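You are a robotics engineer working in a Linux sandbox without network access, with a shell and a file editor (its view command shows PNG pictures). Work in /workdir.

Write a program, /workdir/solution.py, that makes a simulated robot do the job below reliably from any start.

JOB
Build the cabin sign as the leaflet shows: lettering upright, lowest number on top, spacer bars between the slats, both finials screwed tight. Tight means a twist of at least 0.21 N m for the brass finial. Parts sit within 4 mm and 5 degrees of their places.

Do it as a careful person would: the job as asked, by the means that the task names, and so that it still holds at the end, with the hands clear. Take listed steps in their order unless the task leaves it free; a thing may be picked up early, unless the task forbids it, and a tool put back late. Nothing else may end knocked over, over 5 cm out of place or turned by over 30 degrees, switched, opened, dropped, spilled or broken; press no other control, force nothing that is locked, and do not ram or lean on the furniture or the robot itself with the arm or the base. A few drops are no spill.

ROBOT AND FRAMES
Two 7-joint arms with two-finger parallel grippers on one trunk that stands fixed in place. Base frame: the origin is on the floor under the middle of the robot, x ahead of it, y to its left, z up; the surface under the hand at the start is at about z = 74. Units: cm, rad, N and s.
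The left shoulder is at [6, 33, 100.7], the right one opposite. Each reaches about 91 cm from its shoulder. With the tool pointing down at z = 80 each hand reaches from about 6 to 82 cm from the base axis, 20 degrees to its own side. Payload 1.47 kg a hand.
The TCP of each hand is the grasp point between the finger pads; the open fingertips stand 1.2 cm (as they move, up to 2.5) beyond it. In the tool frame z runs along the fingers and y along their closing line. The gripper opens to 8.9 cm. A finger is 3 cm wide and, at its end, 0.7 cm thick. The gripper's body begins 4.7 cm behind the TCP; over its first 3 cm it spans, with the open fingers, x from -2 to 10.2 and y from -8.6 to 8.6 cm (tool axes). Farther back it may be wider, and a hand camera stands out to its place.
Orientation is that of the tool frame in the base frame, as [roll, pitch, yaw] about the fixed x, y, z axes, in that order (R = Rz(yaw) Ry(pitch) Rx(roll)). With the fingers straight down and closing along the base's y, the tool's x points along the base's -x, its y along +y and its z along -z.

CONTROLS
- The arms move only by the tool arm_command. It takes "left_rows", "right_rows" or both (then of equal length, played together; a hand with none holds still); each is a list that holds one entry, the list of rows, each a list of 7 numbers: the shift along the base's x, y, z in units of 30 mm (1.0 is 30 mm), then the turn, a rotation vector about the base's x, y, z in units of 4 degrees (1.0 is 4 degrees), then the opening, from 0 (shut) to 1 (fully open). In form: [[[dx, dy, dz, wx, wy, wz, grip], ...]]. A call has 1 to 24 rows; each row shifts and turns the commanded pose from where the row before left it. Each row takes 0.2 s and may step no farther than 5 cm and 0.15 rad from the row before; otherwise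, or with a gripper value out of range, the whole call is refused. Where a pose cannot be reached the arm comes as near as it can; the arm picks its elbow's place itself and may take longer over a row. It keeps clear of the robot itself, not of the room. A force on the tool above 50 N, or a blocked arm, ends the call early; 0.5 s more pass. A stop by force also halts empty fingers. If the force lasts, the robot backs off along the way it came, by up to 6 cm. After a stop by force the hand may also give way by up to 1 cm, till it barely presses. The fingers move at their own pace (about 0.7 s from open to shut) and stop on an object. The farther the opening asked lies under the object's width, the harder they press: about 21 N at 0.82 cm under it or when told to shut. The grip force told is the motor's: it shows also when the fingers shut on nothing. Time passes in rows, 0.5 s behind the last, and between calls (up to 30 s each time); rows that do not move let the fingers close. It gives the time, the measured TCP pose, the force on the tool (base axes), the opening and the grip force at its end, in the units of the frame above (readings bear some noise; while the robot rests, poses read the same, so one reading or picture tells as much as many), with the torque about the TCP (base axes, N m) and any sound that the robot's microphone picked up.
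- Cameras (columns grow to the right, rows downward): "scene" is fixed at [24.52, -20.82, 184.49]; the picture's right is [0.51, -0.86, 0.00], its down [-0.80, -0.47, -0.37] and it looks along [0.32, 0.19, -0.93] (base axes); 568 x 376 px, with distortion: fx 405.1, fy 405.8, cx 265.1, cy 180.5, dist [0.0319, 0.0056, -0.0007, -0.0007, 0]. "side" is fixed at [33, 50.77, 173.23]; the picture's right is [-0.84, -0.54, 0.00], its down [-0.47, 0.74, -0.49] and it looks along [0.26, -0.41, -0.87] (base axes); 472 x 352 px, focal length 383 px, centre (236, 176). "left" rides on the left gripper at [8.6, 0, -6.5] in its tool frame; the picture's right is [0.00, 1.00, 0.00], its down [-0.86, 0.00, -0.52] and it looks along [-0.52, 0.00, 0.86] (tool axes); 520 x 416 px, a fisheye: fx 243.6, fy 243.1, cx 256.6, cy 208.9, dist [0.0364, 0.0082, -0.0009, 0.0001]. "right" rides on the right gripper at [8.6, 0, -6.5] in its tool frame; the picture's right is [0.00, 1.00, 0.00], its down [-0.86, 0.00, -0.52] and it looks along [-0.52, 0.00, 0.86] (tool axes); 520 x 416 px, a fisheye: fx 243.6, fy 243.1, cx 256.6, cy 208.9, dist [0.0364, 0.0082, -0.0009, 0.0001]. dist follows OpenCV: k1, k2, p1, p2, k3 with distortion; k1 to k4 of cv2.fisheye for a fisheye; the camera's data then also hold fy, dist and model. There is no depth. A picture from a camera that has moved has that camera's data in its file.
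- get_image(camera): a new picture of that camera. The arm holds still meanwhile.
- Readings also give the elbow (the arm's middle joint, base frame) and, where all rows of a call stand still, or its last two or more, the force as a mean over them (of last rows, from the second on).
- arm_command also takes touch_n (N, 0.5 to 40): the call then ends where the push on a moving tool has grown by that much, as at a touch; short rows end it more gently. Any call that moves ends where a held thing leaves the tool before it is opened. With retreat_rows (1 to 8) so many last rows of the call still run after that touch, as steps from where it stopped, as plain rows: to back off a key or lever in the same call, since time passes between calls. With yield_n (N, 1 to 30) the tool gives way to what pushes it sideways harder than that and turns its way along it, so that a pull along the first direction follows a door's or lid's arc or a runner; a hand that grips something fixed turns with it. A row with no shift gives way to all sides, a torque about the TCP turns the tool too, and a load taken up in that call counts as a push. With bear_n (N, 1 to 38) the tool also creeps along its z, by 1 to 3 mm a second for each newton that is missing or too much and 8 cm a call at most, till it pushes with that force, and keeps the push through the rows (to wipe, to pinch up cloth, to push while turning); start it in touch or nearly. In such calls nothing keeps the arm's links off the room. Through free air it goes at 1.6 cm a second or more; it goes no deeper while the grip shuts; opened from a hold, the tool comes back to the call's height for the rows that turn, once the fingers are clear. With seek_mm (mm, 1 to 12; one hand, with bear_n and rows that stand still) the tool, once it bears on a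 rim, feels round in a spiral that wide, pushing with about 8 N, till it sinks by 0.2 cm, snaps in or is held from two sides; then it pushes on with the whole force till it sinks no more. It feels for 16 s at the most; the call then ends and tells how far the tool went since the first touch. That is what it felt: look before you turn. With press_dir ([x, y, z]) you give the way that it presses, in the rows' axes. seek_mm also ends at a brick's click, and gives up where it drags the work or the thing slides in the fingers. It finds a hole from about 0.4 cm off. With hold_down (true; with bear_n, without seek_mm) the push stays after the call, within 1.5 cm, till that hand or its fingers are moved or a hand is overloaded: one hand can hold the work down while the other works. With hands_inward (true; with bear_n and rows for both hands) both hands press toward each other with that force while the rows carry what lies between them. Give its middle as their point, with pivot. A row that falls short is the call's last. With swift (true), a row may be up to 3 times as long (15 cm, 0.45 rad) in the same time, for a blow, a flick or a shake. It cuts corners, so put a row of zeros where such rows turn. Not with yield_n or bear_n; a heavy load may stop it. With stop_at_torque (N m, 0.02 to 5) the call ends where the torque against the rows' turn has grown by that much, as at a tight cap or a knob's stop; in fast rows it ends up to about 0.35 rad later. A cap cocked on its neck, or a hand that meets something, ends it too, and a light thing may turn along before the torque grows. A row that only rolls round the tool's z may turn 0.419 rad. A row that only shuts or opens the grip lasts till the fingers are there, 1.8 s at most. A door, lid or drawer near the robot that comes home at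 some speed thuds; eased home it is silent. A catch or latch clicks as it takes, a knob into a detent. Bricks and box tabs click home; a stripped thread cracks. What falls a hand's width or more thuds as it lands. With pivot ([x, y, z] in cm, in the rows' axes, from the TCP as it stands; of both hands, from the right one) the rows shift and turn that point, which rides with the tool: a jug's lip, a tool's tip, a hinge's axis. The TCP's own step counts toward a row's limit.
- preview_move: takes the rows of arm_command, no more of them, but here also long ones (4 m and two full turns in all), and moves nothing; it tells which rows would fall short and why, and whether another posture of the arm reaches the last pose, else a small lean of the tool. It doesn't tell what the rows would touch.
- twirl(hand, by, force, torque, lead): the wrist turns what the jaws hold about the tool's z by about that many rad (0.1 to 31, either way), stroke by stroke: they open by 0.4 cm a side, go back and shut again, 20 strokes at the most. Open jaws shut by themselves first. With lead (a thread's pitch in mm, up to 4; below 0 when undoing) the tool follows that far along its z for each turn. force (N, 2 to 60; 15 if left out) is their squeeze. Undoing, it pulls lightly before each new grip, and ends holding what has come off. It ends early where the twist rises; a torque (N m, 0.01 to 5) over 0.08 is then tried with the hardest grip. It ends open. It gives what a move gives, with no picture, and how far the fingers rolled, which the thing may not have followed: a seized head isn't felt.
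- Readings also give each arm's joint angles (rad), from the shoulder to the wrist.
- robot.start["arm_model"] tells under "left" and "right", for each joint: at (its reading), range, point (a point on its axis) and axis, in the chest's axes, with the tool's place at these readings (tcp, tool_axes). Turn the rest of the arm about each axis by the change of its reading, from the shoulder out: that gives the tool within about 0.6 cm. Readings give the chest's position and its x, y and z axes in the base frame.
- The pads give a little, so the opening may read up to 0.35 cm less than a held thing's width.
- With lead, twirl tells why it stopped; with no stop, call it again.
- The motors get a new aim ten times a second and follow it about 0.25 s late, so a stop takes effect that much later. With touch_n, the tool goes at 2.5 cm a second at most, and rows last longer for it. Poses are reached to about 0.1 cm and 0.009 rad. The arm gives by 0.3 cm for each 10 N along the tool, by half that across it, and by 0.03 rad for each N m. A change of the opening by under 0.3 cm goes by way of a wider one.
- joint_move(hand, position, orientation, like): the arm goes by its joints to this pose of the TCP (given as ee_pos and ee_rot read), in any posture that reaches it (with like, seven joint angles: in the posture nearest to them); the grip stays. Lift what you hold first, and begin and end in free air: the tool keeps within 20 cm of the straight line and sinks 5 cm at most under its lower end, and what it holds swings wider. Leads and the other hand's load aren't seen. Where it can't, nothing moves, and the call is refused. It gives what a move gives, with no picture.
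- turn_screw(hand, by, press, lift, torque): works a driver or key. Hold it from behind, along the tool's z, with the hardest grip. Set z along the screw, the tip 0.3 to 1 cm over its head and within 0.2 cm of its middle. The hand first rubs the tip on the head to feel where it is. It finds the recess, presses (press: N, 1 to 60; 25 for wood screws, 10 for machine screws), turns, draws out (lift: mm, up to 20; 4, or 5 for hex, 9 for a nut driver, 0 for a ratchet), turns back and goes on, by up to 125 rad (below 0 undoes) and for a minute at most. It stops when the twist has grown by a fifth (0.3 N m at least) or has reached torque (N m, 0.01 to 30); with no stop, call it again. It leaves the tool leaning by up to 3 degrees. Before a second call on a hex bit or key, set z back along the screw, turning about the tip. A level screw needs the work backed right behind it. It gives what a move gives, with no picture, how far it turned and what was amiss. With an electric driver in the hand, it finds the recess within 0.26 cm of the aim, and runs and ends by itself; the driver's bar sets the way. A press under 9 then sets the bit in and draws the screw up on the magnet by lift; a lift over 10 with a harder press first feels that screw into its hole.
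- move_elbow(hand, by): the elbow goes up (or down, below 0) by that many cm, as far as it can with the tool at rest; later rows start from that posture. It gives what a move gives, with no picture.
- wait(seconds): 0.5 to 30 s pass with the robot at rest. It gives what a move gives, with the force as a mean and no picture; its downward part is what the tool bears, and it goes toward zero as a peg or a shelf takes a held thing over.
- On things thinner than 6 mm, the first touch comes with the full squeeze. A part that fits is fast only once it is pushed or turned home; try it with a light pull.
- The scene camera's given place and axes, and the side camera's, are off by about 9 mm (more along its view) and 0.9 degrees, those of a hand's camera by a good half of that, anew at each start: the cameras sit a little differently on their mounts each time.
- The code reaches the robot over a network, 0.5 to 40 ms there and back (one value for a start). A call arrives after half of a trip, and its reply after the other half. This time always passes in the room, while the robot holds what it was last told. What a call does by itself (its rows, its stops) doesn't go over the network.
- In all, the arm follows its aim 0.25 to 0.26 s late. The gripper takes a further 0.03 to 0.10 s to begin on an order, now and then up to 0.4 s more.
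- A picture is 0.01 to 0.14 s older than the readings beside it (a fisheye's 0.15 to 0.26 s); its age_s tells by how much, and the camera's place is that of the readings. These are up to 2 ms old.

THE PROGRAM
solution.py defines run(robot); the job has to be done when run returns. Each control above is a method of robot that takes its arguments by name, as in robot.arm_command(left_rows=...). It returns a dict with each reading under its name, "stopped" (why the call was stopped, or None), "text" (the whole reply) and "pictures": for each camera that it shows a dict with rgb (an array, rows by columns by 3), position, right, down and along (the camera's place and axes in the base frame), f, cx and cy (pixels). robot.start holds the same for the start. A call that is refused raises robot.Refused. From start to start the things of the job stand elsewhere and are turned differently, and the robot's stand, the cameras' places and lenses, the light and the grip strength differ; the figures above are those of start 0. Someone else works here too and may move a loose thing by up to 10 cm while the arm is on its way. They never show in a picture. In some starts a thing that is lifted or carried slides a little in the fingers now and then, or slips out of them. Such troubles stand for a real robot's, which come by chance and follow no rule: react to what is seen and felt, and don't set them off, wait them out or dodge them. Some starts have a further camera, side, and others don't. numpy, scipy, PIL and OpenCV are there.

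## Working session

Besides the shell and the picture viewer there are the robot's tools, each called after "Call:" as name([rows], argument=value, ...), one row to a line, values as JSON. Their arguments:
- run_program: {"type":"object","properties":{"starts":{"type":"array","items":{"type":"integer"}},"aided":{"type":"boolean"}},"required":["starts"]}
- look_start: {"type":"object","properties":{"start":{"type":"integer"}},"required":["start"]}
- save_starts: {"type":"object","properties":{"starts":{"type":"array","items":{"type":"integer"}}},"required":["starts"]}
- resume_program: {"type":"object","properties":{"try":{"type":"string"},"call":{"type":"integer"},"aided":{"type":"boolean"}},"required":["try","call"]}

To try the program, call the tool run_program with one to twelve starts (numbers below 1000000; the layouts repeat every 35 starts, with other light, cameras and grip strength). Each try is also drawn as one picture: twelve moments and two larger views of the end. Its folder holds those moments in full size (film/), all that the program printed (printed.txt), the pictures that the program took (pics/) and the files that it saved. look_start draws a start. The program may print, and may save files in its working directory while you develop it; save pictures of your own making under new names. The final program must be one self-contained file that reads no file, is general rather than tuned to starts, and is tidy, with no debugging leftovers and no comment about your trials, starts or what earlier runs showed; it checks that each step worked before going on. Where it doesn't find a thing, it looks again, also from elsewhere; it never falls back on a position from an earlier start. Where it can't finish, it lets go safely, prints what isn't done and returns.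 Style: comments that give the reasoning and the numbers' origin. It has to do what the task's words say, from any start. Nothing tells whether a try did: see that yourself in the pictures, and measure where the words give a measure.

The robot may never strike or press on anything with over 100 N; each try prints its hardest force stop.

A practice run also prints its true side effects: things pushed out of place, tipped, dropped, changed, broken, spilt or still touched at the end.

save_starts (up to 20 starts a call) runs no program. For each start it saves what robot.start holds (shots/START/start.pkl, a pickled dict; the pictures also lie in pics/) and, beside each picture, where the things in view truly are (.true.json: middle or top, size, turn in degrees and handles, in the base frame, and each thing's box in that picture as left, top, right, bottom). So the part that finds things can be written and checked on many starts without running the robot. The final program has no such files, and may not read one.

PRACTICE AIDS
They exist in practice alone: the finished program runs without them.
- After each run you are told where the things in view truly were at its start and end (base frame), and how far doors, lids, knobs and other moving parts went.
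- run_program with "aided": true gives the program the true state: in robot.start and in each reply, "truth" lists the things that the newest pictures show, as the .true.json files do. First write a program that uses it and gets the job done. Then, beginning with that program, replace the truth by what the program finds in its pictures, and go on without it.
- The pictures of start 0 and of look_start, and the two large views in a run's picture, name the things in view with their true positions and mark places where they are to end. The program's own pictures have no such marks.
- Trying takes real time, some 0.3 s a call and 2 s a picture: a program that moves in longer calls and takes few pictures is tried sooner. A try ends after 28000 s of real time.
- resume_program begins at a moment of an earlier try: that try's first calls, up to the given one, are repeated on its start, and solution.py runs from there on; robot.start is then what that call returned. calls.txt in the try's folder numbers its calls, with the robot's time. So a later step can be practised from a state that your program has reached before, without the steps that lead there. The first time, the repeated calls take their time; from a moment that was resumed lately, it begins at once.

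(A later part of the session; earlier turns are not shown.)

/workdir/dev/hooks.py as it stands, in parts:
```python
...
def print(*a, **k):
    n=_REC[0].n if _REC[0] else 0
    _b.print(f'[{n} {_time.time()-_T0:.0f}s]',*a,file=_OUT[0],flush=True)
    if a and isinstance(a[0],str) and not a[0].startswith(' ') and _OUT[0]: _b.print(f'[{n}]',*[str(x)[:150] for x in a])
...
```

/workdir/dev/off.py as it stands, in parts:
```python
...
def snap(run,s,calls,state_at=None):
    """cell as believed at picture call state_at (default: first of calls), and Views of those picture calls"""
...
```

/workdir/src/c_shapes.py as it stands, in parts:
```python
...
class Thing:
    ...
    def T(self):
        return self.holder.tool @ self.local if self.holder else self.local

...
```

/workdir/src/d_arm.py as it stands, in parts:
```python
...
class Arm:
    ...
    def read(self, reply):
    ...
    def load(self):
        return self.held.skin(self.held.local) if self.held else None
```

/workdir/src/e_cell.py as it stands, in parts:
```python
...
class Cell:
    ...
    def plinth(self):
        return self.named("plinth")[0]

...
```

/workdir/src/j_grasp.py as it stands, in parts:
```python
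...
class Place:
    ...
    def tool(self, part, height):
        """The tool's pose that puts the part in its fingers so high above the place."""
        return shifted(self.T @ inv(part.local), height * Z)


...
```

```bash
cd /workdir && cat src/k_hands.py src/l_site.py
```

```text
# --------------------------------------------------------------------------------------
# Picking up, handing over and setting down.
# --------------------------------------------------------------------------------------
STAND_OFF = 7.0  # a hand comes straight in from this far, and has its last look from there
TOUCH = 3.5  # N; six times the noise of the force reading
SNAG = 12.0  # N; far more than any part weighs
HANDOVER_COST = 2.5  # as against the costs of holds, which stay under 2 while they are sound


def strayed(planned, wanted):
    """Whether a pose is too far from the one that was checked for room to go there unchecked."""
    shift, turn = apart(planned, wanted)
    return shift > 1.5 or turn > 0.1


class Hands(Lookout):
    handled = None  # the thing that was last reached for

    @staticmethod
    def strokes(arm, near, far):
        """Postures at both ends of straight moves, and which moves the arm can make at ease."""
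        good = near[:, 2, 2] < 0.5
        q = np.zeros((2, len(near), 7))
        if good.any():
            q[0, good], first = arm.chain.solve(near[good])
            q[1, good], second = arm.chain.solve(far[good], q[0, good])
            good[good] = first & second
        # A large change in a joint means that the stroke passes close by a singular posture.
        good &= (arm.chain.room(q).min(0) > 0.1) & (np.abs(q[0] - q[1]).max(1) < 1.1)
        return q.transpose(1, 0, 2), good & (q[:, :, 3].min(0) > 0.62)

    def endings(self, arm, thing, tools, widths, places):
        """The ways to set a thing down with these holds: (cost, hold's index, place, postures)."""
        obstacles, found = self.obstacles([thing]), {}
        for place in places:
            near = place.T @ tools
            postures, good = self.strokes(arm, near, pose(place.hover * Z) @ near)
            if place.screwed:  # upright, and with nearly a whole turn of the wrist ahead
                good &= (near[:, 2, 2] < -0.999) & (arm.chain.turn_ahead(postures[:, 0]) > 5.35)
            for k in np.flatnonzero(good & (near[:, 2, 2] < -0.3)):
                cost = place.cost + 0.15 / arm.chain.room(postures[k]).min() + 0.5 * (1 + near[k, 2, 2])
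                if cost < found.get(k, [np.inf])[0]:
                    room = arm.clearance(np.linspace(*postures[k], 4), obstacles, widths[k] + 1.2)
                    if room.min() > 0.1:
                        found[k] = cost, k, place, postures[k]
        return list(found.values())

    def ending(self, thing, places):
        """How the hand that holds a thing can set it down as it is: (place, postures), or None."""
        ways = self.endings(thing.holder, thing, inv(thing.local)[None], [thing.holder.gap], places)
        return ways[0][2:] if ways else None

    def prospects(self, thing, places):
        """For each arm and hold, the cost of getting the thing to one of the places from there,
        with up to two handovers."""
        holds = holds_of(thing.kind)
        costs = {arm: np.full(len(holds.T), np.inf) for arm in self.arms}
        for arm in self.arms:
            for cost, k, _, _ in self.endings(arm, thing, holds.T, holds.width, places):
                costs[arm][k] = cost + holds.cost[k]
        if thing.kind != "finial":
            together = np.array([holds.beside(T) for T in holds.T])
            for arm in self.arms * 2:
                onward = np.where(together, costs[arm.other], np.inf).min(1)
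                costs[arm] = np.minimum(costs[arm], onward + holds.cost + HANDOVER_COST)
        return costs

    def beginning(self, thing, costs):
        """The cheapest way to take hold of a thing: arm, tool pose in the thing's frame, width,
        opening and postures. A bar that lies too far out to be gripped squarely is gripped
        askew; the closing fingers swing it round."""
        holds, options = holds_of(thing.kind), []
        lying = abs(thing.T[2, :3] @ thing.shape.long_axis) < 0.3 and thing.kind != "finial"
        for arm, askew in itertools.product(self.arms, (0, 12, -12, 25, -25, 38, -38) if lying else [0]):
            near = thing.T @ holds.T
            pads = near[:, :3, 3] + 1.2 * near[:, :3, 2]
            near[:, :3, :3] = rot(askew * DEG * Z) @ near[:, :3, :3]
            near[:, :3, 3] = pads - 1.2 * near[:, :3, 2]
            keep = np.flatnonzero(np.isfinite(costs[arm]) & (near[:, 2, 2] < -0.4))
            postures, good = self.strokes(arm, near[keep], pose(STAND_OFF * Z) @ near[keep])
            options += [(costs[arm][k] + abs(askew) / 4 + 0.15 / arm.chain.room(q).min() + 0.5 * near[k, 2, 2],
                         arm, near[k], holds.width[k], askew, q) for k, q in zip(keep[good], postures[good])]
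        obstacles, best = self.obstacles([thing]), (np.inf,)
        for cost, arm, tool, width, askew, postures in sorted(options, key=operator.itemgetter(0)):
            across = (width + 2 * FINGER_HALF_WIDTH * abs(np.sin(askew * DEG))) / np.cos(askew * DEG)
            for play, penalty in ((1.8, 0), (1.2, 0.4), (0.7, 1.5)):
                gap = min(across + play, FULL_GAP)
                if cost + penalty < best[0] and arm.clearance(np.linspace(*postures, 3), obstacles, gap).min() > 0.12:
                    best = cost + penalty, arm, inv(thing.T) @ tool, width, gap, postures
        return best[1:]

    def grip(self, arm, thing, hold, width):
        """Feels its way onto a thing, shuts the fingers and checks what is between them."""
        goal, start = thing.T @ hold, arm.aim
        arm.line(goal, pace=0.5, touch_n=TOUCH)
        if apart(arm.tool, goal)[0] < 0.4:
            gap = arm.gap
            arm.fingers(0)
            if -0.5 < arm.gap - width < 0.25:  # the pads give by up to 0.35 cm
                return
            arm.fingers(gap)
        arm.line(start)
        raise Trouble(f"the {arm.side} hand did not get hold of the {thing}")

    def pick(self, thing, arm, hold, width, gap, postures):
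        before = thing.T
        self.travel(arm, shifted(before @ hold, STAND_OFF * Z), postures[1], postures)
        if arm.clearance(arm.q, self.obstacles(), FULL_GAP)[0] > 0.5:
            arm.fingers(FULL_GAP)
        # Someone may have moved it while the arm was on its way.
        there = track(thing, [self.look(arm)], self.things)
        shift, turn = apart(thing.T, before)
        if not there or shift > 1 or (turn > 0.15 and thing.kind != "finial"):
            raise Trouble(f"the {thing} is not where it was")
        arm.fingers(gap)
        arm.correct(shifted(thing.T @ hold, STAND_OFF * Z))
        self.grip(arm, thing, hold, width)
        thing.pass_to(arm)
        square_up(thing)
        self.lift(arm, STAND_OFF)

    def lift(self, arm, rise):
        """Takes a load straight up, and all the way out if it is within the sign."""
        points, (T, half) = arm.held.skin(), self.sign_box(POST_WIDTH / 2)
        if Boxes([(T, half)]).distance(points).min() < 0:
            top = T[2, 3] + (-1 if arm.held.kind == "post" else 1) * half[2]
            rise = max(rise, top + 2 - points[:, 2].min())
        if arm.line(shifted(arm.aim, rise * Z), pace=0.8, touch_n=SNAG):
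            raise Trouble(f"the {arm.held} is caught on something")
        arm.feel_hold()

    def meeting(self, thing, costs):
        """Where two hands can both hold a thing: the taker's hold, the thing's pose, and the
        postures of giver and taker."""
        giver, holds = thing.holder, holds_of(thing.kind)
        taker, given, obstacles = giver.other, inv(thing.local), self.obstacles()
        poses = np.tile(np.eye(4), (1500, 1, 1))
        poses[:, :3, :3] = Rotation.random(len(poses), random_state=0).as_matrix()
        # Well over the table, low, and away from the sign, in case the thing slips.
        poses[:, :3, 3] = RANDOM.uniform((self.front + 12, -18, TABLE_Z + 14),
                                         (68, 18, TABLE_Z + 38), (len(poses), 3))
        crowding = np.maximum(18 - Boxes([self.sign_box(POST_WIDTH / 2)]).distance(poses[:, :3, 3]), 0)
        fitting = np.flatnonzero(holds.beside(given) & np.isfinite(costs[taker]))
        for k in sorted(fitting, key=costs[taker].item)[:12]:
            (giving, one), (taking, other) = (self.strokes(arm, poses @ T, poses @ T @ pose(-STAND_OFF * Z))
                                              for arm, T in ((giver, given), (taker, holds.T[k])))
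            ease = np.minimum(giver.chain.room(giving), taker.chain.room(taking)).min(1)
            cost = (0.5 / np.maximum(ease, 0.01) + 0.1 * (poses[:, 2, 3] + crowding)
                    + 0.2 * norm(giving[:, 0] - giver.q))
            for n in sorted(np.flatnonzero(one & other), key=cost.item)[:80]:
                if (giver.clearance(giving[n, 0], obstacles, FULL_GAP, giver.load())[0] > 2.5
                        and giver.clearance(giving[n, 1], obstacles, FULL_GAP)[0] > 2
                        and taker.clearance(taking[n], obstacles, FULL_GAP).min() > 2
                        and taker.clearance(taking[n], Boxes(giver.boxes(giving[n, 0], giver.gap + 1.8)),
                                            holds.width[k] + 1.8).min() > 0.5):
                    return k, poses[n], giving[n], taking[n]
        raise NoWay(f"the hands cannot pass the {thing} to each other")

    def hand_over(self, thing, costs):
        giver, holds = thing.holder, holds_of(thing.kind)
        taker = giver.other
        k, T, giving, taking = self.meeting(thing, costs)
        self.travel(giver, T @ inv(thing.local), giving[0], giving)
        self.travel(taker, T @ holds.T[k] @ pose(-STAND_OFF * Z), taking[1])
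        taker.fingers(FULL_GAP)
        before = thing.local
        self.check_hold(thing, [self.look(giver), self.look(taker)])
        shift, turn = apart(before, thing.local)
        if shift > 1 or turn > 0.15:
            return  # it is held differently than was thought, so another meeting is needed
        taker.fingers(holds.width[k] + 1.8)
        taker.correct(thing.T @ holds.T[k] @ pose(-STAND_OFF * Z))
        self.grip(taker, thing, holds.T[k], holds.width[k])
        thing.pass_to(taker)
        square_up(thing)
        giver.fingers(giver.gap + 1.8)
        giver.glide(giver.aim @ pose(-STAND_OFF * Z), pace=1.5)

    def check_hold(self, thing, views):
        """Measures how a thing sits in the fingers. It may have swung round between the pads."""
        thing.holder.feel_hold()
        square_up(thing)
        before = thing.local
        for swung in np.array([0, 12, -12, 25, -25, 40, -40, 55, -55, 70, -70]) * DEG:
            thing.local = pose(1.2 * Z, rot(swung * Y)) @ pose(-1.2 * Z) @ before
            if track(thing, views, self.things):
                return orient(thing, views, self.things)
        thing.local = before
        raise Trouble(f"the {thing} is not in the hand as it was")

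    def let_go(self, thing, rise):
        arm = thing.holder
        thing.pass_to(None)
        arm.fingers(arm.gap + 1.2)
        self.draw_off(arm, rise)

    def draw_off(self, arm, rise):
        """Takes an empty hand upward, backward, or as much of both as leaves the most room."""
        back = -STAND_OFF * arm.aim[:3, 2]
        goals = [shifted(arm.aim, way) for way in (rise * Z, back, back + 3 * Z, back / 2 + rise * Z)]
        postures, good = arm.chain.solve(goals, arm.q)
        room = np.array([arm.clearance(np.linspace(arm.q, q, 7)[1:], self.obstacles(), arm.gap)
                         for q in postures])
        merit = np.minimum(room[:, -1], 2) + 10 * np.minimum(room, 0.2).sum(1) + 100 * good
        arm.glide(goals[merit.argmax()], pace=1.5)

    def set_down(self, thing, place, postures):
        """Lowers a thing until the table bears it."""
        arm = thing.holder
        self.travel(arm, place.tool(thing, place.hover), postures[1], postures)
        with contextlib.suppress(Trouble):  # what cannot be seen is set down by feel alone
            self.check_hold(thing, [self.look(arm)])
        if strayed(arm.tool, place.tool(thing, place.hover)):
            return
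        arm.correct(place.tool(thing, place.hover))
        if not arm.line(place.tool(thing, 0.5), pace=0.5, touch_n=TOUCH):
            arm.line(place.tool(thing, -0.4), pace=0.1, touch_n=TOUCH)
        arm.feel_hold()
        self.let_go(thing, place.hover)
        thing.local, thing.level = place.T, True
        if not track(thing, [self.look(arm)], self.things):
            self.seek(thing)

    def free_places(self, thing, keep_off):
        """Places on the bare table with room for the fingers, near the thing and the robot."""
        width, length = np.sort(thing.shape.half)[1:]
        # The table's front left corner is rounded off, and the rack stands to its right.
        low, high = self.middle + (TABLE_FRONT + 4, -54, 0), self.middle + (TABLE_BACK, 42, 0)
        spots = RANDOM.uniform(low, high, (8000, 3)) + (TABLE_Z + 0.4) * Z
        ways = unit(RANDOM.normal(size=spots.shape) * [1, 1, 0])
        lines = spots[:, None] + np.linspace(-length, length, 9)[:, None] * ways[:, None]
        boxes = [box for other in self.besides(thing) for box in other.boxes()]
        room = Boxes([*boxes, self.room[-1], *keep_off]).distance(lines.reshape(-1, 3))
        room = room.reshape(-1, 9).min(1) - width
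        reach = np.array([norm((spots - arm.chain.shoulder)[:, :2]) for arm in self.arms])
        good = ((lines > low) & (lines < high))[..., :2].all((1, 2)) & (room > 2) & (reach.min(0) < 76)
        cost = (norm(spots - thing.T[:3, 3]) / 40 + np.maximum(reach - 60, 0).sum(0) / 8
                + 6 / np.clip(room, 1, 12) + np.maximum(self.front + 12 - spots[:, 0], 0) / 8)
        rolls = {"finial": [0], "rail": [0, 180]}.get(thing.kind, [0, 90, 180, 270])
        lying = rot(90 * DEG * Y) if thing.kind == "post" else np.eye(3)
        places = []
        while good.any() and len(places) < 64:
            k = np.where(good, cost, np.inf).argmin()
            good &= (norm(spots - spots[k]) > 6) | (np.abs(ways @ ways[k]) < 0.85)
            for end, roll in itertools.product((1, -1), rolls):
                T = pose(spots[k], axes(Z, end * ways[k]) @ rot(roll * DEG * X) @ lying)
                places.append(Place(shifted(T, (TABLE_Z - thing.skin(T)[:, 2].min()) * Z), cost[k]))
        return places

    def put_aside(self, thing, keep_off=()):
        print(f"laying the {thing} on a free spot")
        self.bring(thing, self.free_places(thing, keep_off), self.set_down)

    def bring(self, thing, places, finish):
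        """Gets a thing into a hand that can take it to one of the places, and calls finish."""
        self.handled = thing
        for _ in range(8):
            way = thing.holder and self.ending(thing, places)
            if way:
                finish(thing, *way)
                if not thing.holder:
                    return
                continue
            if not thing.holder and not thing.sure:
                self.study(thing)
            costs = self.prospects(thing, places)
            if thing.holder:
                self.hand_over(thing, costs)
                continue
            plan = self.beginning(thing, costs)
            if not plan:
                raise NoWay(f"no hand can take the {thing} to its place")
            self.pick(thing, *plan)
        raise NoWay(f"the {thing} does not come into a hand the right way")


# --------------------------------------------------------------------------------------
# Drawing the plinth within reach.
# --------------------------------------------------------------------------------------
# The plinth is wider than the fingers open, so it is pinched between a mortise and the outside.
# It follows like a trailer whose axle is this far behind the mortise.
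TRAIL = 23.0
TOW_LIMIT = 22.0  # N; the plinth slides at 5 to 8


def pinches(end):
    """Holds of the plinth by one end, as (tool pose, width). A finger is wider than the
    mortise, so the hand leans, and the finger's lowest corner is at the mortise's mouth."""
    mouth = end * SPAN * X + PLINTH[2] / 2 * Z
    for out, side, lean in itertools.product((end * X, Y, -Y), (1, -1), (-50, -40, -30, 30, 40, 50)):
        width = np.abs(out) @ PLINTH / 2 - out @ mouth - MORTISE / 2
        turn = axes(-Z, side * np.cross(Z, out))
        # Off the middle by so much, the corner gets deepest before its two edges meet the rim.
        aside = np.sign(lean) * np.cos(2 * lean * DEG) * MORTISE / 2 * turn[:, 0]
        corner = pose(mouth + out * (MORTISE + width) / 2 - aside, turn @ rot(lean * DEG * Y))
        yield corner @ pose((np.sign(lean) * FINGER_HALF_WIDTH, 0, -TIP)), width


class Site(Hands):
    def upright_reach(self):
        """How far from its shoulder a hand gets, pointing down, above the finished sign."""
        radii, top = np.arange(40, 90, 0.5), TABLE_Z + 28
        foot = self.left.chain.shoulder * [1, 1, 0]
        near = np.array([pointing_down(foot + (radius, 0, top)) for radius in radii])
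        return radii[self.strokes(self.left, near, pose(3 * Z) @ near)[1]].max()

    def awkwardness(self, ends, margin):
        """For N pairs of mortises: about how many extra handlings a sign on them takes."""
        shares = 0.5 + np.array([-SPAN, SPAN, -8, 8, -3, 3])[:, None] / (2 * SPAN)
        points = ends[:, :1] + shares * (ends[:, 1:] - ends[:, :1])
        beyond = np.array([norm((points - arm.chain.shoulder)[..., :2]) for arm in self.arms])
        beyond += margin - self.upright_reach
        studs, off_centre, centre = beyond[..., :2], beyond[..., 2:].min(2), beyond[..., 4:].min(2)
        # A finial needs an upright hand; it lies on the left, and else goes by way of the table.
        # A bar is held near its middle, or less well off centre, or goes from hand to hand.
        never = np.maximum(np.c_[studs.min(0), off_centre.min(0)], 0).sum(1)
        return ((studs[0] > 0).sum(1) + (centre > 0).sum(0) + 2 * (off_centre > 0).sum(0)
                + 10 * (never > 0) + never)

    def room_maps(self):
        """Over the table in steps of 1 cm from (0, -100): the distances to its front edge, to
        what has to stay where it is, and to the loose parts."""
        x, y = np.meshgrid(np.arange(130.0), np.arange(-100.0, 100))
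        points = np.c_[x.ravel(), y.ravel(), np.full(x.size, TABLE_Z)]
        fixed = [self.room[-1], *(box for kind in COVERED for box in self.named(kind)[0].boxes())]
        loose = [box for part in self.loose for box in part.boxes()]
        return np.dstack([x - self.front + 1.5] + [
            np.min([Boxes(boxes).distance(points + z * Z) for z in (0.5, 2, 3.5)], 0).reshape(x.shape)
            for boxes in (fixed, loose)])

    def next_pull(self, clearing_cost):
        """The first of up to three pulls that make the work easiest (beam search): the pairs
        of mortises along it, the towed one first. None if the plinth is best left alone."""
        def room(ends):
            along = unit(ends[:, 1] - ends[:, 0])[:, None]
            points = ends.mean(1)[:, None] + rim[:, :1] * along + rim[:, 1:2] * np.cross(Z, along)
            return sample(maps, points[..., :2] + (0, 100)).min(1)

        maps, rim = self.room_maps(), skin((np.eye(4), PLINTH / 2 * [1, 1, 0]), 2.0)
        ends = carry(self.plinth.T, [[SPAN * X, -SPAN * X]])
        needed = np.clip(room(ends) - 0.2, (-99, 0.1, 0.1), 1.5)
        best, plans, spent = (self.awkwardness(ends, 1.0)[0], None), [None], np.zeros(1)
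        for _ in range(3):
            origin, end, way = np.reshape(np.mgrid[:len(ends), :2, :24], (3, -1))
            steps = np.array([heading(k * 15 * DEG) for k in range(24)])[way]
            path = [np.stack([ends[origin, end], ends[origin, 1 - end]], 1)]
            blocked, costs = np.zeros((len(origin), 3), bool), []
            for length in range(1, 21):
                towed, other = path[-1].transpose(1, 0, 2)
                back = unit(TRAIL * unit(other - towed) - steps)
                path.append(np.stack([towed + steps, towed + steps + 2 * SPAN * back], 1))
                blocked |= room(path[-1]) < needed
                costs.append(spent[origin] + 0.8 + length / 20 + blocked @ (99, 99, clearing_cost)
                             + 99 * (length < 3))
            path, costs = np.array(path), np.array(costs)
            totals = costs.ravel() + self.awkwardness(path[1:].reshape(-1, 2, 3), 2.5)
            kept = np.argsort(totals + RANDOM.random(len(totals)) * (totals > totals.min()) * 3)[:60]
            last, which = np.unravel_index(kept, costs.shape)
            plans = [path[:n + 2, k] if plans[origin[k]] is None else plans[origin[k]]
                     for n, k in zip(last, which)]
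            ends, spent = path[last + 1, which], costs[last, which]
            best = min(best, (totals.min(), plans[0]), key=operator.itemgetter(0))
            DEBUG.append(("pull", round(totals.min(), 2), round(best[0], 2), *ends[0, :, :2]))
        return best[1]

    def tow(self, end, poses):
        """Takes the plinth by one end, and draws it through these poses."""
        plinth, options, obstacles = self.plinth, [], self.obstacles([self.plinth])
        way = np.array([shifted(poses[0], STAND_OFF * Z), *poses, shifted(poses[-1], STAND_OFF * Z)])
        for arm, (hold, width) in itertools.product(self.arms, pinches(end)):
            postures, good = self.strokes(arm, way @ hold, way @ hold)
            postures = postures[:, 0]
            if good.all() and np.abs(np.diff(postures, axis=0)).max() < 0.6:
                room = arm.clearance(postures, obstacles, width + 1.2).min()
                cost = 1 / arm.chain.room(postures).min() + 3 / room + 1 / postures[:, 3].min()
                options += [(cost, arm, hold, width, postures)] * int(room > 1.2)
        if not options:
            raise NoWay("no hand can tow the plinth")
        _, arm, hold, width, postures = min(options, key=operator.itemgetter(0))
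        self.handled = plinth
        self.travel(arm, way[0] @ hold, postures[0], postures)
        if not track(plinth, [self.look(arm)], self.things) or strayed(poses[0], plinth.T):
            raise Trouble("the plinth is not where it was")
        arm.fingers(width + 1.2)
        arm.correct(shifted(plinth.T @ hold, 1.5 * Z))
        arm.line(shifted(plinth.T @ hold, -2 * Z), pace=0.15, touch_n=TOUCH)
        print("   hooked", arm.side, hold[:3, 2], arm.tool[:3, 3] - (plinth.T @ hold)[:3, 3], arm.force)
        if arm.tool[2, 3] < (plinth.T @ hold)[2, 3] - 0.7:
            arm.line(shifted(arm.aim, 0.2 * Z))  # the fingers grow by that much as they shut
            arm.fingers(0)
            print("   pinched", arm.gap, width, arm.force)
            tools = poses @ hold
            stopped = arm.rows([(B[:3, 3] - A[:3, 3], rotvec(B[:3, :3] @ A[:3, :3].T))
                                for A, B in zip(tools, tools[1:])], touch_n=TOW_LIMIT)
            print("   towed", stopped, arm.tool[:3, 3] - tools[-1, :3, 3], arm.gap, arm.force, arm.moment)
            plinth.local = poses[norm(tools[:, :2, 3] - arm.tool[:2, 3]).argmin()]
            arm.fingers(width + 1.0)
            arm.aim = arm.tool.copy()
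        arm.glide(shifted(arm.aim, STAND_OFF * Z), pace=1.0)

    def prepare_site(self):
        """Draws the plinth as near as the work needs, with loose parts taken out of its way."""
        clearing_cost = 2.0
        for _ in range(8):
            path = self.next_pull(clearing_cost)
            if path is None:
                return
            sense = np.sign((path[0, 0] - path[0, 1]) @ self.plinth.T[:3, 0])
            poses = np.array([pose(ends.mean(0), axes(Z, sense * (ends[0] - ends[1]))) for ends in path])
            swept = [(T, PLINTH / 2) for T in poses]
            in_way = [part for part in self.loose if Boxes(swept[1:]).distance(part.skin()).min()
                      < min(Boxes(swept[:1]).distance(part.skin()).min() - 0.3, 0.5)]
            if in_way:
                try:
                    self.put_aside(in_way[0], [(T, half + 2) for T, half in swept])
                except NoWay:
                    if in_way[0].holder or clearing_cost > 2:
                        raise
                    clearing_cost = 99
                continue
            print(f"drawing the plinth {norm(path[-1, 0] - path[0, 0]):.0f} cm nearer")
            self.tow(sense, poses)
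            self.seek(self.plinth)
            print("   towed from", *path[0, :, :2], "aim", *path[-1, :, :2], "got", *carry(self.plinth.T, [sense * SPAN * X, -sense * SPAN * X])[:, :2])
```

```bash
cd /workdir && cat src/m_sign.py; cat dev/rec.py; cat dev/o.sh dev/ed.py
```

```text
# --------------------------------------------------------------------------------------
# Building the sign.
# --------------------------------------------------------------------------------------
# The leaflet's order. The highest number goes in first, so that the lowest ends on top.
BOTTOM_UP = sorted(SLATS, key=SLATS.get, reverse=True)
ORDER = ["post", "post", BOTTOM_UP[0], *(kind for slat in BOTTOM_UP[1:] for kind in ("spacer", slat)),
         "rail", "finial", "finial"]
# The joints have about 0.1 cm of play a side, which is also what the pictures may be off by.
# So after two misses the aim is varied by that much, along and across the pads.
DITHERS = 0.1 * np.array([(0, 0), (0, 0), (1, 0), (-1, 0), (0, 1), (0, -1),
                          (2, 0), (-2, 0), (1, 1.5), (-1, -1.5), (-1, 1.5), (1, -1.5)])
PITCH = 1.0  # mm: the studs are M6
TIGHT = 0.25  # N m: the 0.21 asked for, and twice the noise of the reading
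TWIST = 0.3  # N m: what the finials are tightened to


def plumb_tip(post):
    """Where the tip of a post's stud is when the post stands straight in its mortise."""
    foot = carry(post.T, -POST_HEIGHT / 2 * Z)
    return np.r_[foot[:2], TABLE_Z + PLINTH[2] + POST_HEIGHT + STUD_LENGTH]


class Builder(Site):
    def joints(self, kind):
        """The places in the sign that the next part of this kind may take."""
        posts, top = self.named("post", built=True), POST_HEIGHT / 2
        if kind == "post":
            joints = [Joint([self.plinth], (end * SPAN, 0, PLINTH[2] / 2),
                            pose(top * Z, axes(Z, -end * X)), TENON_LENGTH) for end in (-1, 1)]
        elif kind == "finial":
            sunk = STUD_LENGTH - RAIL[2]
            seats = [pose((BALL_HEIGHT - sunk) * Z, rot(k * 30 * DEG * Z)) for k in range(12)]
            joints = [Joint([Thing("stud", pose(plumb_tip(post)), level=True)], np.zeros(3), seat,
                            sunk, screwed=True) for post in posts for seat in seats]
        else:
            half = SHAPES[kind].half[2]
            if kind == "rail":
                mouth, entry = (top + STUD_LENGTH) * Z, STUD_LENGTH
            else:
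                stack = sum(2 * part.shape.half[2] for part in self.things
                            if part.built and part.kind in (*SLATS, "spacer"))
                mouth, entry = ((POST_WIDTH - GROOVE_DEPTH) / 2, 0, top), POST_HEIGHT - stack
            # Slats are lettered on both faces, and the other bars have no right way up.
            rolls = {"spacer": (0, 90, 180, 270), "rail": (0, 180)}.get(kind, [0])
            seats = [pose((half - entry) * Z, rot(yaw * Z) @ rot(roll * DEG * X))
                     for yaw in (0, np.pi) for roll in rolls]
            joints = [Joint(posts, mouth, seat, entry) for seat in seats]
        return [joint for joint in joints
                if all(apart(joint.T, part.T)[0] > 1 for part in self.named(kind, built=True))]

    def watch(self, thing, joint, postures):
        """Gives the other hand's camera a view of the joint, out of the working arm's way. It
        looks along the closing line: a part can only slide across that, and the working
        hand's own camera is poor at telling that direction."""
        arm, bar = thing.holder, len(joint.mates) > 1
        postures = list(np.linspace(*postures, 4))
        if joint.screwed:
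            postures += [np.r_[postures[0][:6], roll] for roll in np.arange(-3, 3, 0.4)]

        def wish(out):
            return (5 * np.abs(out[:, 2] - (0.7 if bar else 0.5))
                    - (5 if joint.screwed else 2.5) * np.minimum(np.abs(out @ arm.tool[:3, 1]), 0.8))

        spots = np.vstack([joint.mouths + rise * Z for rise in (-1, 0.5, 2)])
        try:
            self.aim_camera(arm.other, spots, 26 if bar else 21, wish,
                            [box for q in postures for box in arm.boxes(q)])
        except NoWay:
            self.park(arm.other)

    def see_mates(self, joint, views):
        for mate in joint.mates:
            if mate.kind == "stud":
                spot_stud(mate, views)
            elif mate.kind == "post":  # start from square, so that errors don't add up
                mate.local = pose(mate.T[:3, 3], axes(Z, self.plinth.T[:3, 3] - mate.T[:3, 3]))
            if not track(mate, views, self.things):
                raise Trouble(f"the {mate} is not where it was")

    def measure(self, thing, joint):
        """Measures a part in the hand and its mates in the same pictures."""
        views, depth = [self.look(arm) for arm in self.arms], foot_depth(thing)
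        self.check_hold(thing, views)
        self.see_mates(joint, views)
        fit([thing, *joint.mates], views, self.things, (3, 2, 1.5), nudge=True)
        if joint.screwed:
            straighten(thing, depth)
        print("   off", *joint.misses(thing), "turn", rotvec((inv(joint.T) @ thing.T)[:3, :3]) / DEG, "hold", thing.local[:3, 3], "mouths", *joint.mouths[:, :2])

    def fit_in(self, thing, joint, postures):
        """Takes a part in the hand to its joint, feels it in, and leaves it seated."""
        arm, planned = thing.holder, joint.tool(thing, 0)

        def line_up(height, aside=0):
            if strayed(planned, joint.tool(thing, 0)):
                raise Trouble(f"the {thing} has shifted in the fingers")
            arm.correct(shifted(joint.tool(thing, height), aside))

        self.travel(arm, joint.tool(thing, joint.hover), postures[1], postures)
        self.watch(thing, joint, postures)
        self.measure(thing, joint)
        if strayed(planned, joint.tool(thing, 0)):
            return
        planned = joint.tool(thing, 0)
        line_up(joint.hover)
        for along, across in DITHERS:
            line_up(joint.entry + (2.4 if joint.screwed else 0.6))  # lower, a foot hides the stud
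            self.measure(thing, joint)
            aside = along * np.cross(Z, arm.aim[:3, 1]) + across * arm.aim[:3, 1]
            line_up(joint.entry + 0.3, aside)
            print("   at 0.3", *joint.misses(thing))
            weight = arm.weigh() if joint.screwed else None
            arm.line(shifted(arm.aim, -1.0 * Z), pace=0.1, touch_n=TOUCH)
            print("   entered", *joint.misses(thing), arm.force, arm.moment)
            if joint.screwed:
                height = joint.misses(thing)[0, 2]
                if height > -0.22:  # it sinks by 0.45 cm where it meets the stud's middle
                    straighten(thing, foot_depth(thing) + height)
                elif self.start_thread(thing, weight):
                    return self.tighten(arm, thing, joint)
            else:
                self.measure(thing, joint)  # a bar that is caught by one end tips in the fingers
                if joint.misses(thing)[:, 2].max() < -0.35:
                    return self.seat(thing, joint)
            print(f"the {thing} did not go in; trying again")
            self.ease_out(thing, joint)
        raise Trouble(f"the {thing} does not go into its place")

    @staticmethod
    def ease_out(thing, joint):
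        arm, rise = thing.holder, 0.5 - joint.misses(thing)[:, 2].min()
        arm.line(shifted(arm.aim, max(rise, 0.3) * Z), pace=0.3, touch_n=SNAG)

    def seat(self, thing, joint):
        """Lowers a part that has entered until it is borne, lets go, and sees how it sits."""
        arm = thing.holder
        for _ in range(5):
            if thing.T[2, 3] < joint.T[2, 3] + 0.8 or not arm.line(joint.tool(thing, 0.4), pace=0.5, touch_n=TOUCH):
                arm.line(joint.tool(thing, -0.25), pace=0.15, touch_n=TOUCH)
            arm.feel_hold()
            print("   seat", arm.force, arm.moment, thing.T[:3, 3] - joint.T[:3, 3])
            if thing.T[2, 3] < joint.T[2, 3] + 0.3:
                break
            self.measure(thing, joint)  # it rubs on the way, or has slid in the fingers
            goal = joint.tool(thing, thing.T[2, 3] - joint.T[2, 3] + 0.2)
            if not strayed(arm.tool, goal):
                arm.correct(goal)
        else:
            raise Trouble(f"the {thing} sticks on its way down")
        self.let_go(thing, joint.hover)
        self.confirm(thing, joint)

    def confirm(self, thing, joint, views=()):
        """Looks whether a part that has been let go sits in its place."""
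        thing.local, thing.level, thing.built = joint.T, joint.screwed, True
        views = views or [self.look(arm) for arm in self.arms]
        if not joint.screwed:
            self.see_mates(joint, views)
        thing.built = track(thing, views, self.things) and joint.seats(thing)
        print("   built", thing.built, thing.T[:3, 3] - joint.T[:3, 3], rotvec((inv(joint.T) @ thing.T)[:3, :3]) / DEG)
        if not thing.built:
            raise Trouble(f"the {thing} is not seen to sit in its place")
        thing.local, thing.level = joint.T, True
        track(thing, views, self.things)

    @staticmethod
    def start_thread(finial, weight):
        """Turns a finial that sits on its stud as far as the wrist goes, with a light push.
        The thread has taken if a short lift then raises the post too, which weighs over 1 N.
        Until then the fingers must not open."""
        def roll_to(ahead, **options):
            foot = carry(finial.T, -BALL_HEIGHT * Z) - arm.tool[:3, 3]
            return arm.roll(arm.chain.turn_ahead(arm.q) - ahead, 0.3, pivot=foot.tolist(), **options)

        def holds_fast():
            arm.line(shifted(arm.aim, 0.4 * Z), pace=0.1)
            taken = arm.weigh() > weight + 0.8
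            print("   pull", weight, arm.force)
            arm.line(shifted(arm.aim, -0.3 * Z), pace=0.1)
            return taken

        arm = finial.holder
        start = arm.chain.turn_ahead(arm.q)
        arm.line(arm.aim, rest=2, bear_n=4)
        cocked = roll_to(0.3, bear_n=4, stop_at_torque=0.15)
        if not cocked and holds_fast():
            return True
        print("   no thread", cocked)
        roll_to(start, bear_n=1.5)
        return holds_fast()

    def tighten(self, arm, finial, joint):
        """Runs a started finial down, and then feels with the wrist that it holds the twist."""
        # The finial is taken anew by its middle, so that the wrist turns about the stud, and
        # plumb above the post's foot, so that the post is not clamped leaning.
        tips = [plumb_tip(post) for post in self.named("post")]
        joint.mates[0].local = pose(min(tips, key=lambda tip: norm(tip - finial.T[:3, 3])))
        plumb = joint.T[:3, 3]
        if finial.holder:
            arm.correct(shifted(arm.tool, (plumb - finial.T[:3, 3]) * [1, 1, 0]))
        finial.pass_to(None)
        arm.fingers(2 * BALL_RADIUS + 1.6)
        arm.correct(pose(plumb + 1.0 * Z, axes(-Z, arm.tool[:3, 0])))
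        for _ in range(6):  # a call gives two and a half turns, and the thread takes about six
            reply = arm.call("twirl", hand=arm.side, by=31, torque=TIGHT, lead=PITCH)
            print("   twirl", reply["stopped"], reply.get("fingers rolled"), reply.get("heard"), arm.tool[:3, 3] - joint.T[:3, 3])
            if reply["stopped"]:
                break
        arm.aim, arm.grip = arm.tool.copy(), arm.gap / FULL_GAP
        arm.fingers(0)
        twist = 0.0
        for _ in range(16):  # the wrist gives only 0.03 rad for each N m, so the steps are short
            arm.roll(0.01, 0.01)
            twist = max(twist, arm.moment[2])
            print("   twist", arm.moment, arm.force, arm.q[6])
            if twist > TWIST:
                break
        arm.fingers(2 * BALL_RADIUS + 1.6)
        self.draw_off(arm, 4.0)
        if twist < TIGHT:
            raise Trouble(f"the finial holds a twist of only {twist:.2f} N m")
        print(f"the finial holds a twist of {twist:.2f} N m")
        self.confirm(finial, joint)

    def retighten(self, finial, joint):
        """Goes back to a finial that was left on its stud without being tight."""
        holds = holds_of("finial")
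        for arm in self.arms:
            for _, k, _, postures in self.endings(arm, finial, holds.T, holds.width, [joint]):
                self.travel(arm, shifted(joint.T @ holds.T[k], joint.hover * Z), postures[1], postures)
                return self.tighten(arm, finial, joint)
        raise Trouble("no hand can get at the finial on its stud")

    def lying_on(self, thing):
        """The loose parts that would be lifted along with a thing."""
        above = np.vstack([thing.skin(step=0.6) + rise * Z for rise in (1, 2.5, 4, 6)])
        return [part for part in self.loose if part is not thing
                and part.T[2, 3] > thing.T[2, 3] and Boxes(part.boxes()).distance(above).min() < -0.4]

    def mount(self, kind):
        """Fits one part of this kind, or else makes room for that."""
        parts = sorted(self.named(kind, built=False), key=lambda part:
                       (not part.holder, len(self.lying_on(part)), norm(part.T[:2, 3])))
        for part, joint in itertools.product(parts, self.joints(kind)):
            if joint.screwed and not part.holder and apart(part.T, joint.T)[0] < 1:
                return self.retighten(part, joint)
        site = Boxes([self.sign_box(POST_WIDTH)])
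        in_way = [arm.held for arm in self.arms if arm.held] or self.lying_on(parts[0]) or [
            part for part in self.loose if site.distance(part.skin()).min() < 0]
        if in_way and in_way[0].kind != kind:
            return self.put_aside(in_way[0])
        if not in_way and not self.named("post", built=True):
            self.prepare_site()
        for part in in_way[:1] or parts:
            try:
                return self.bring(part, self.joints(kind), self.fit_in)
            except NoWay as reason:
                print(reason)
                if part.holder:
                    return self.put_aside(part)
        # It lies too awkwardly or is hemmed in: move it, or failing that a neighbour.
        reach = Boxes(parts[0].boxes())
        near = [part for part in self.loose if reach.distance(part.skin()).min() < 5]
        for part in sorted(near, key=lambda part: reach.distance(part.skin()).mean()):
            with contextlib.suppress(NoWay):
                return self.put_aside(part)
            if part.holder:
                break
        parts[0].sure = False
        raise Trouble(f"no hand can get at the {parts[0]}")

    def recover(self):
        """Gets both hands clear and finds out anew where the thing last handled is."""
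        for arm in self.arms:
            arm.call("wait", seconds=1.0)  # what has fallen comes to rest
            arm.aim = arm.tool.copy()
            if arm.held and arm.gap < 0.5:
                arm.held.sure = False
                arm.held.pass_to(None)
            if arm.held:
                self.lift(arm, 0.5)
            elif arm.clearance(arm.q, self.obstacles(), arm.gap)[0] < 1.5:
                self.draw_off(arm, STAND_OFF)
        thing = self.handled if self.handled in self.loose else self.plinth
        views = self.seek(thing)
        # It may have dropped into its place, or have been there all along.
        if thing.kind == self.to_do()[0] != "finial":
            found, level = thing.T, thing.level
            for joint in self.joints(thing.kind):
                shift, turn = apart(found, joint.T)
                if shift < 1 and turn < 0.5:
                    with contextlib.suppress(Trouble):
                        return self.confirm(thing, joint, views)
            thing.local, thing.level = found, level

    def to_do(self):
        """The kinds of the parts that are still to be fitted, in their order."""
        kinds = list(ORDER)
        for part in self.things:
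            if part.built:
                kinds.remove(part.kind)
        return kinds

    def build(self):
        setbacks, upset = collections.Counter(), False
        while self.to_do():
            setbacks[len(self.to_do())] += 5 if self.unseen else 1
            if max(setbacks.values()) > 24:
                raise Trouble("the same step has been tried again and again")
            try:
                if self.unseen:
                    self.survey()
                elif upset:
                    self.recover()
                else:
                    CHECKPOINT(self, self.to_do()[0])
                    self.mount(self.to_do()[0])
                upset = False
            except Trouble as trouble:
                print(f"{trouble}")
                upset = True

    def clear_away(self):
        """Leaves both hands empty and clear of the work."""
        for arm in self.arms:
            with contextlib.suppress(Trouble):
                if arm.held:
                    self.put_aside(arm.held)
        for arm in self.arms * 2:  # one arm may have to make way for the other
            with contextlib.suppress(Trouble):
                self.park(arm)


def run(robot):
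    builder = Builder(robot)
    RESTORE(builder)
    try:
        builder.build()
        print("the sign is built")
    except Trouble as trouble:
        missing = ", ".join(str(Thing(kind, None)) for kind in builder.to_do())
        print(f"giving up, since {trouble}; not fitted: {missing}")
    builder.clear_away()

# ---- DEV ONLY: recorder ----
import pickle as _pickle, time as _time
class Recorder:
    def __init__(s,robot):
        s._r=robot; s.start=robot.start; s.Refused=robot.Refused; s._f=open('log.pkl','wb'); s.n=0
        s._w('start',{},robot.start,0)
    def _w(s,*a):
        _pickle.dump(a,s._f); s._f.flush()
    def note(s,tag,val=None): s._w('note',{'tag':tag},val,0)
    def __getattr__(s,name):
        f=getattr(s._r,name)
        def g(**kw):
            t=_time.time()
            try: d=f(**kw)
            except s.Refused as e:
                s._w(name,kw,{'refused':str(e)},_time.time()-t); raise
            s.n+=1
            s._w(name,kw,d,_time.time()-t); return d
        return g
#!/bin/bash
# o.sh RUN START [from-call] [d]
f=/workdir/runs/$(printf %03d $1)_start$2/out.txt
awk -v a=${3:-0} -v b=${4:-99999} '/^\[/{n=substr($1,2)+0} n>=a&&n<=b' $f | if [ -n "$5" ]; then cat; else grep -v ' dbg '; fi | grep -v '^  ' | sed 's/ [0-9]*s\]/]/; s/  */ /g' | cut -c1-170
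def sub(path,old,new,count=1):
    p='/workdir/src/'+path.removesuffix('.py')+'.py'; s=open(p).read()
    assert s.count(old)>=1,(path,old[:60]); assert count!=1 or s.count(old)==1,('many',path,old[:60])
    open(p,'w').write(s.replace(old,new))
def fun(path,name,new):
    """replaces a whole def (or class) by name; new='' deletes it"""
    import re
    p='/workdir/src/'+path.removesuffix('.py')+'.py'; L=open(p).read().split('\n')
    ks=[k for k,l in enumerate(L) if re.match(r'\s*(def|class) '+name+r'\b',l)]; assert len(ks)==1,(path,name,ks)
    a=ks[0]; ind=len(L[a])-len(L[a].lstrip()); b=a+1
    while b<len(L) and (not L[b].strip() or len(L[b])-len(L[b].lstrip())>ind): b+=1
    while not L[b-1].strip(): b-=1
    while L[a-1].strip().startswith('@'): a-=1
    if not new:
        while not L[a-1].strip(): a-=1
    L[a:b]=new.strip('\n').split('\n') if new else []
    open(p,'w').write('\n'.join(L))
```

```bash
cd /workdir && cat dev/off.py dev/logs.py dev/calls.py; cat tmp/sitetest.py | head -40; ls runs | tail -20
```

```text
# offline helpers: rebuild Views from a log
import sys,glob,time,pickle; sys.path.insert(0,'/workdir/dev')
for f in sorted(glob.glob('/workdir/src/*.py')): exec(compile(open(f).read(),f,'exec'))
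from logs import *; from mont import *
from PIL import Image
np.set_printoptions(precision=2,suppress=True,linewidth=200)
DEBUG=[]
import os
if os.path.exists('/workdir/tmp/a.png'): os.remove('/workdir/tmp/a.png')
KIND={'sign plinth':'plinth','top rail':'rail','spacer bar':'spacer','brass finial':'finial','slat board':'slat board','spacer board':'spacer board','grooved post':'post'}
def kind_of(t): return KIND.get(t['name'],t['name'].split()[0] if 'name slat' in t['name'] else None)
def replay(run,s=None,only=None):
    L=load(run,s)
    class R: start=L[0][2]
    cell=Cell(R); views=[]; truth={}; n=0
    for name,kw,d,t in L:
        if name=='note' or 'refused' in d: continue
        for th in d.get('truth',[]): truth[(th['name'],tuple(th['centre']))]=th
        if name=='get_image':
            if kw['camera'] in('left','right'):
                if only is None or n in only: views.append(View(getattr(cell,kw['camera']),d['pictures'][kw['camera']]))
                n+=1
        else:
            for a in cell.arms: a.read(d)
    return cell,views,[t for t in truth.values() if kind_of(t)]
def centre(th):
    return carry(th.T,[0,0,{'finial':2.1-BALL_HEIGHT,'slat board':1.1,'spacer board':.4}.get(th.kind,0)])
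def overlay(v,things,sc=2,classes=False):
    im=v.image.clip(0,255).astype(np.uint8)
    if classes:
        cols=dict(table=(120,120,120),wood=(255,120,0),board=(110,50,20),pine=(255,220,120),cream=(255,255,255),brass=(255,255,0),red=(255,0,0),green=(0,255,0),blue=(60,60,255),black=(160,0,160))
        im=sum(v.chance[k][...,None]*np.array(c) for k,c in cols.items()).astype(np.uint8)
    m=cv2.resize(v.free,v.camera.size)<60; im[m]=im[m]*.7+np.array([0,40,60])
    im=cv2.resize(im,None,fx=sc,fy=sc,interpolation=cv2.INTER_CUBIC)
    for t in things:
        tr=Trace(v,t,[o for o in things if o is not t])
        for u,r in zip(tr.uv,tr.rim): cv2.circle(im,tuple(np.round(((u+.5)*sc-.5)*16).astype(int).tolist()),12,(0,255,0) if r else (0,255,255),-1,cv2.LINE_AA,4)
    return Image.fromarray(im)
def snap(run,s,calls,state_at=None):
    """cell as believed at picture call state_at (default: first of calls), and Views of those picture calls"""
    L=load(run,s)
    class R: start=L[0][2]
    cell=Builder(R); views=[]; n=0; truth={}
    notes={d[0]:d for name,kw,d,t in L if name=='note' and kw['tag']=='look'}
    calls=[max(k for k in notes if k<=c) for c in calls]
    _,things,fixes,bias=notes[max(k for k in notes if k<=state_at) if state_at else min(calls)]
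    for a,f,b in zip(cell.arms,fixes,bias): a.camera.fix,a.camera.offset,a.sightings=(f[0],f[1],list(f[2])) if len(f)==3 else (np.array(f),np.eye(4),[]); a.bias=np.array(b)
    for name,kw,d,t in L[1:]:
        if name=='note':
            if kw['tag']=='state': n=d[1]
            continue
        if 'refused' in d: continue
        n+=1
        if n>max(calls): break
        if name=='get_image':
            if n in calls:
                views.append(View(getattr(cell,kw['camera']),d['pictures'][kw['camera']])); views[-1].n=n; views[-1].truth=d.get('truth')
        else:
            for a in cell.arms: a.read(d)
    for kind,T,h,level,sure,built in things:
        t=Thing(kind,np.array(T)); t.level,t.sure,t.built=level,sure,built
        if h: t.holder=getattr(cell,h); t.holder.held=t
        cell.things.append(t)
    if things: cell.furnish(cell.named('slat board')[0].T,cell.named('spacer board')[0].T); cell.unseen=[]
    return cell,views
import pickle,glob
def folder(run,start=None):
    return glob.glob(f'/workdir/runs/{int(run):03d}_start{"*" if start is None else start}')[0]
def load(run,start=None):
    f=open(folder(run,start)+'/log.pkl','rb'); out=[]
    while True:
        try: out.append(pickle.load(f))
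        except Exception: return out
def pics(run,start=None):
    out={};tag=None;last=None;n=0
    for name,kw,d,t in load(run,start):
        if name=='note': tag=kw['tag']
        elif name=='get_image':
            out[tag or 'p%d'%n]=(kw['camera'],d['pictures'][kw['camera']],last); tag=None; n+=1
        elif 'left_ee_pos' in d: last=d
    return out
# calls.py RUN START FROM TO [keys...]
import sys; from logs import *
L=load(sys.argv[1],sys.argv[2]); a,b=map(int,sys.argv[3:5]); keys=sys.argv[5:] or ['ee_pos','finger_gap','contact_force']; n=0
for name,kw,d,t in L[1:]:
    if name=='note':
        if kw['tag']=='state': n=d[1]
        continue
    n+='refused' not in d
    if a<=n<=b:
        h=kw.get('hand') or kw.get('camera') or next((k[:-5] for k in kw if k.endswith('_rows')),None)
        if h: hand=h
        if 'refused' in d: print(n,name,'REFUSED',d['refused'][:150]); continue
        if name=='wait' and not d.get('heard'): continue
        print(n,name[:7],hand[0],*([] if name=='get_image' else [d.get(f'{hand}_{k}') for k in keys]),(d.get('stopped') or '')[:70],d.get('heard') or '')
exec(open('/workdir/dev/off.py').read()); exec(open('/workdir/dev/fake.py').read())
def world(s):
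    c=Builder(Fake(s))
    for t in TT(s):
        k=kind_of(t)
        if not k or k=='post' and t['tilt']>5: continue
        yaw=t['yaw']*DEG
        if 'board' in k: yaw=wrap(yaw+np.pi/2,np.pi)
        th=Thing(k,pose(t['centre'],rot(yaw*Z))); th.local=shifted(th.local,th.T[:3,3]-centre(th)); th.level=th.sure=True; c.things.append(th)
    c.furnish(c.named('slat board')[0].T,c.named('spacer board')[0].T); c.unseen=[]
    return c
if __name__=='__main__':
  for s in range(35):
    try: c=world(s)
    except IndexError: print(s,'no board'); continue
    t0=time.time(); e=carry(c.plinth.T,[[SPAN*X,-SPAN*X]]); DEBUG.clear(); p=c.next_pull(2.0)
    print(s,c.upright_reach,round(c.awkwardness(e,1)[0],1),None if p is None else (p[0,0,:2],(p[-1,0]-p[0,0])[:2]),[float(d[1]) for d in DEBUG],'%.1fs'%(time.time()-t0))
014_start34
015_start34
016_start34
017_start35
017_start38
017_start42
017_start48
017_start51
017_start71
018_start35
018_start43
018_start48
018_start51
019_start35
019_start42
019_start51
019_start71
020_start51
908_start1
908_start31
```

```bash
cd /workdir && dev/o.sh 19 42 55 170; python dev/calls.py 20 51 490 503
```

```text
[79] no free way for the left arm
[79] laying the post on a free spot
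[91] == checkpoint post
[108] off [-0.07 0.1 2.29] turn [ 0.35 -0.59 -0.02] hold [ 0.99 -0.01 1.22] mouths [ 61.78 -11.68]
[112] off [-0.07 -0.05 0.57] turn [ 0.07 -0.04 -0.03] hold [0.98 0.01 1.23] mouths [ 61.78 -11.68]
[113] at 0.3 [ 0.04 -0.03 0.34]
[114] entered [ 0.05 -0.05 -0.67] [ 0.2 0.2 -2.4] [0.02 0.04 0.01]
[117] off [ 0.07 -0.04 -0.68] turn [ 0.06 -0.09 0.02] hold [0.98 0.01 1.24] mouths [ 61.77 -11.64]
[119] seat [-1.5 0.2 1.7] [ 0.04 -0.03 0. ] [ 0.09 -0.02 0.05]
[124] built True [ 0.06 -0.02 0.04] [-0.08 -0.04 0.25]
[124] == checkpoint post
[161] the right arm cannot draw back
[161] laying the post on a free spot
490 arm_com l [67.42, 38.78, 78.62] 2.86 [0.0, 1.1, 0.5]  
491 arm_com l [67.48, 38.71, 85.66] 2.86 [0.1, -0.4, 0.1]  
493 get_ima l  
495 get_ima l  
497 get_ima l  
499 joint_m l [57.51, 32.86, 93.57] 0.0 [-0.8, -0.5, 0.1]  
500 joint_m l [57.58, 32.8, 93.58] 0.0 [0.4, 0.0, -0.3] stopped (left hand): the held thing left the tool; the commanded pose  
```

```bash
cd /workdir && export OMP_NUM_THREADS=1 && python dev/calls.py 19 42 62 82 ee_pos ee_rot; cat > tmp/rt.py <<'E'
exec(open('/workdir/dev/off.py').read())
def at(run,s,call):
    c,_=snap(run,s,[call]); n=0
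    for name,kw,d,t in load(run,s)[1:]:
        if name=='note' or 'refused' in d: continue
        n+=1
        if n>call: break
        if name!='get_image':
            for a in c.arms: a.read(d); a.aim=a.tool.copy()
    return c
if __name__=='__main__':
  for call in (79,161):
    c=at(19,42,call)
    for a in c.arms:
        print(a.side,a.held,a.tool[:3,3],a.tool[:3,2],a.q,a.gap)
    print(c.plinth.T[:3,3],c.middle)
E
python tmp/rt.py
```

```text
62 get_ima r  
63 arm_com r [71.85, -41.66, 84.18] [-2.889, -0.002, 0.391]  
64 arm_com r [71.9, -41.76, 84.08] [-2.887, 0.007, 0.4]  
65 arm_com r [71.84, -41.7, 77.03] [-2.887, 0.007, 0.4]  
66 arm_com r [71.83, -41.69, 77.04] [-2.887, 0.007, 0.4]  
67 arm_com r [71.79, -41.79, 84.02] [-2.887, 0.007, 0.4]  
68 joint_m r [56.16, -31.83, 107.37] [-3.016, 0.991, 1.314]  
69 joint_m r [53.68, -15.91, 93.35] [-0.653, 1.234, -1.551]  
70 joint_m l [53.0, 27.55, 115.81] [2.981, -0.049, 0.325]  
71 joint_m l [54.28, -11.12, 109.6] [2.873, 0.201, 0.642]  
73 get_ima r  
75 get_ima l  
76 joint_m r [39.26, -29.89, 98.29] [-0.66, 1.238, -1.559]  
77 joint_m r [28.05, -31.54, 88.31] [-2.777, 0.993, 1.189]  
78 joint_m r [52.05, -22.0, 99.04] [-2.298, 0.179, 0.058]  
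79 joint_m r [58.65, -17.43, 90.95] [-2.298, 0.179, 0.059]  
80 joint_m l [53.01, 27.52, 115.85] [2.981, -0.045, 0.328]  
81 joint_m l [29.96, 47.92, 113.97] [3.141, -0.002, 0.002]  
82 joint_m r [46.21, 3.18, 82.73] [3.138, 0.008, 1.649]  
left None [ 54.31 -11.01 109.62] [ 0.01 -0.33 -0.94] [0.65 0.48 0.   1.11 0.27 1.35 1.29] 8.88
right post [ 58.7  -17.4   90.96] [-0.16  0.74 -0.65] [-0.05  0.47  0.04  1.74  0.84  1.32 -0.38] 3.39
[60.26  1.16 75.8 ] [61.24  2.78  0.  ]
left None [58.4  -4.13 95.54] [-0.53 -0.83 -0.2 ] [ 0.19  0.96  0.07  1.08  1.18  1.74 -0.84] 3.4
right post [51.24 -1.92 92.77] [ 0.4  -0.9   0.17] [ 1.04  1.1   0.02  1.17 -1.29  2.17 -2.09] 5.17
[60.23  1.22 75.8 ] [61.24  2.78  0.  ]
```

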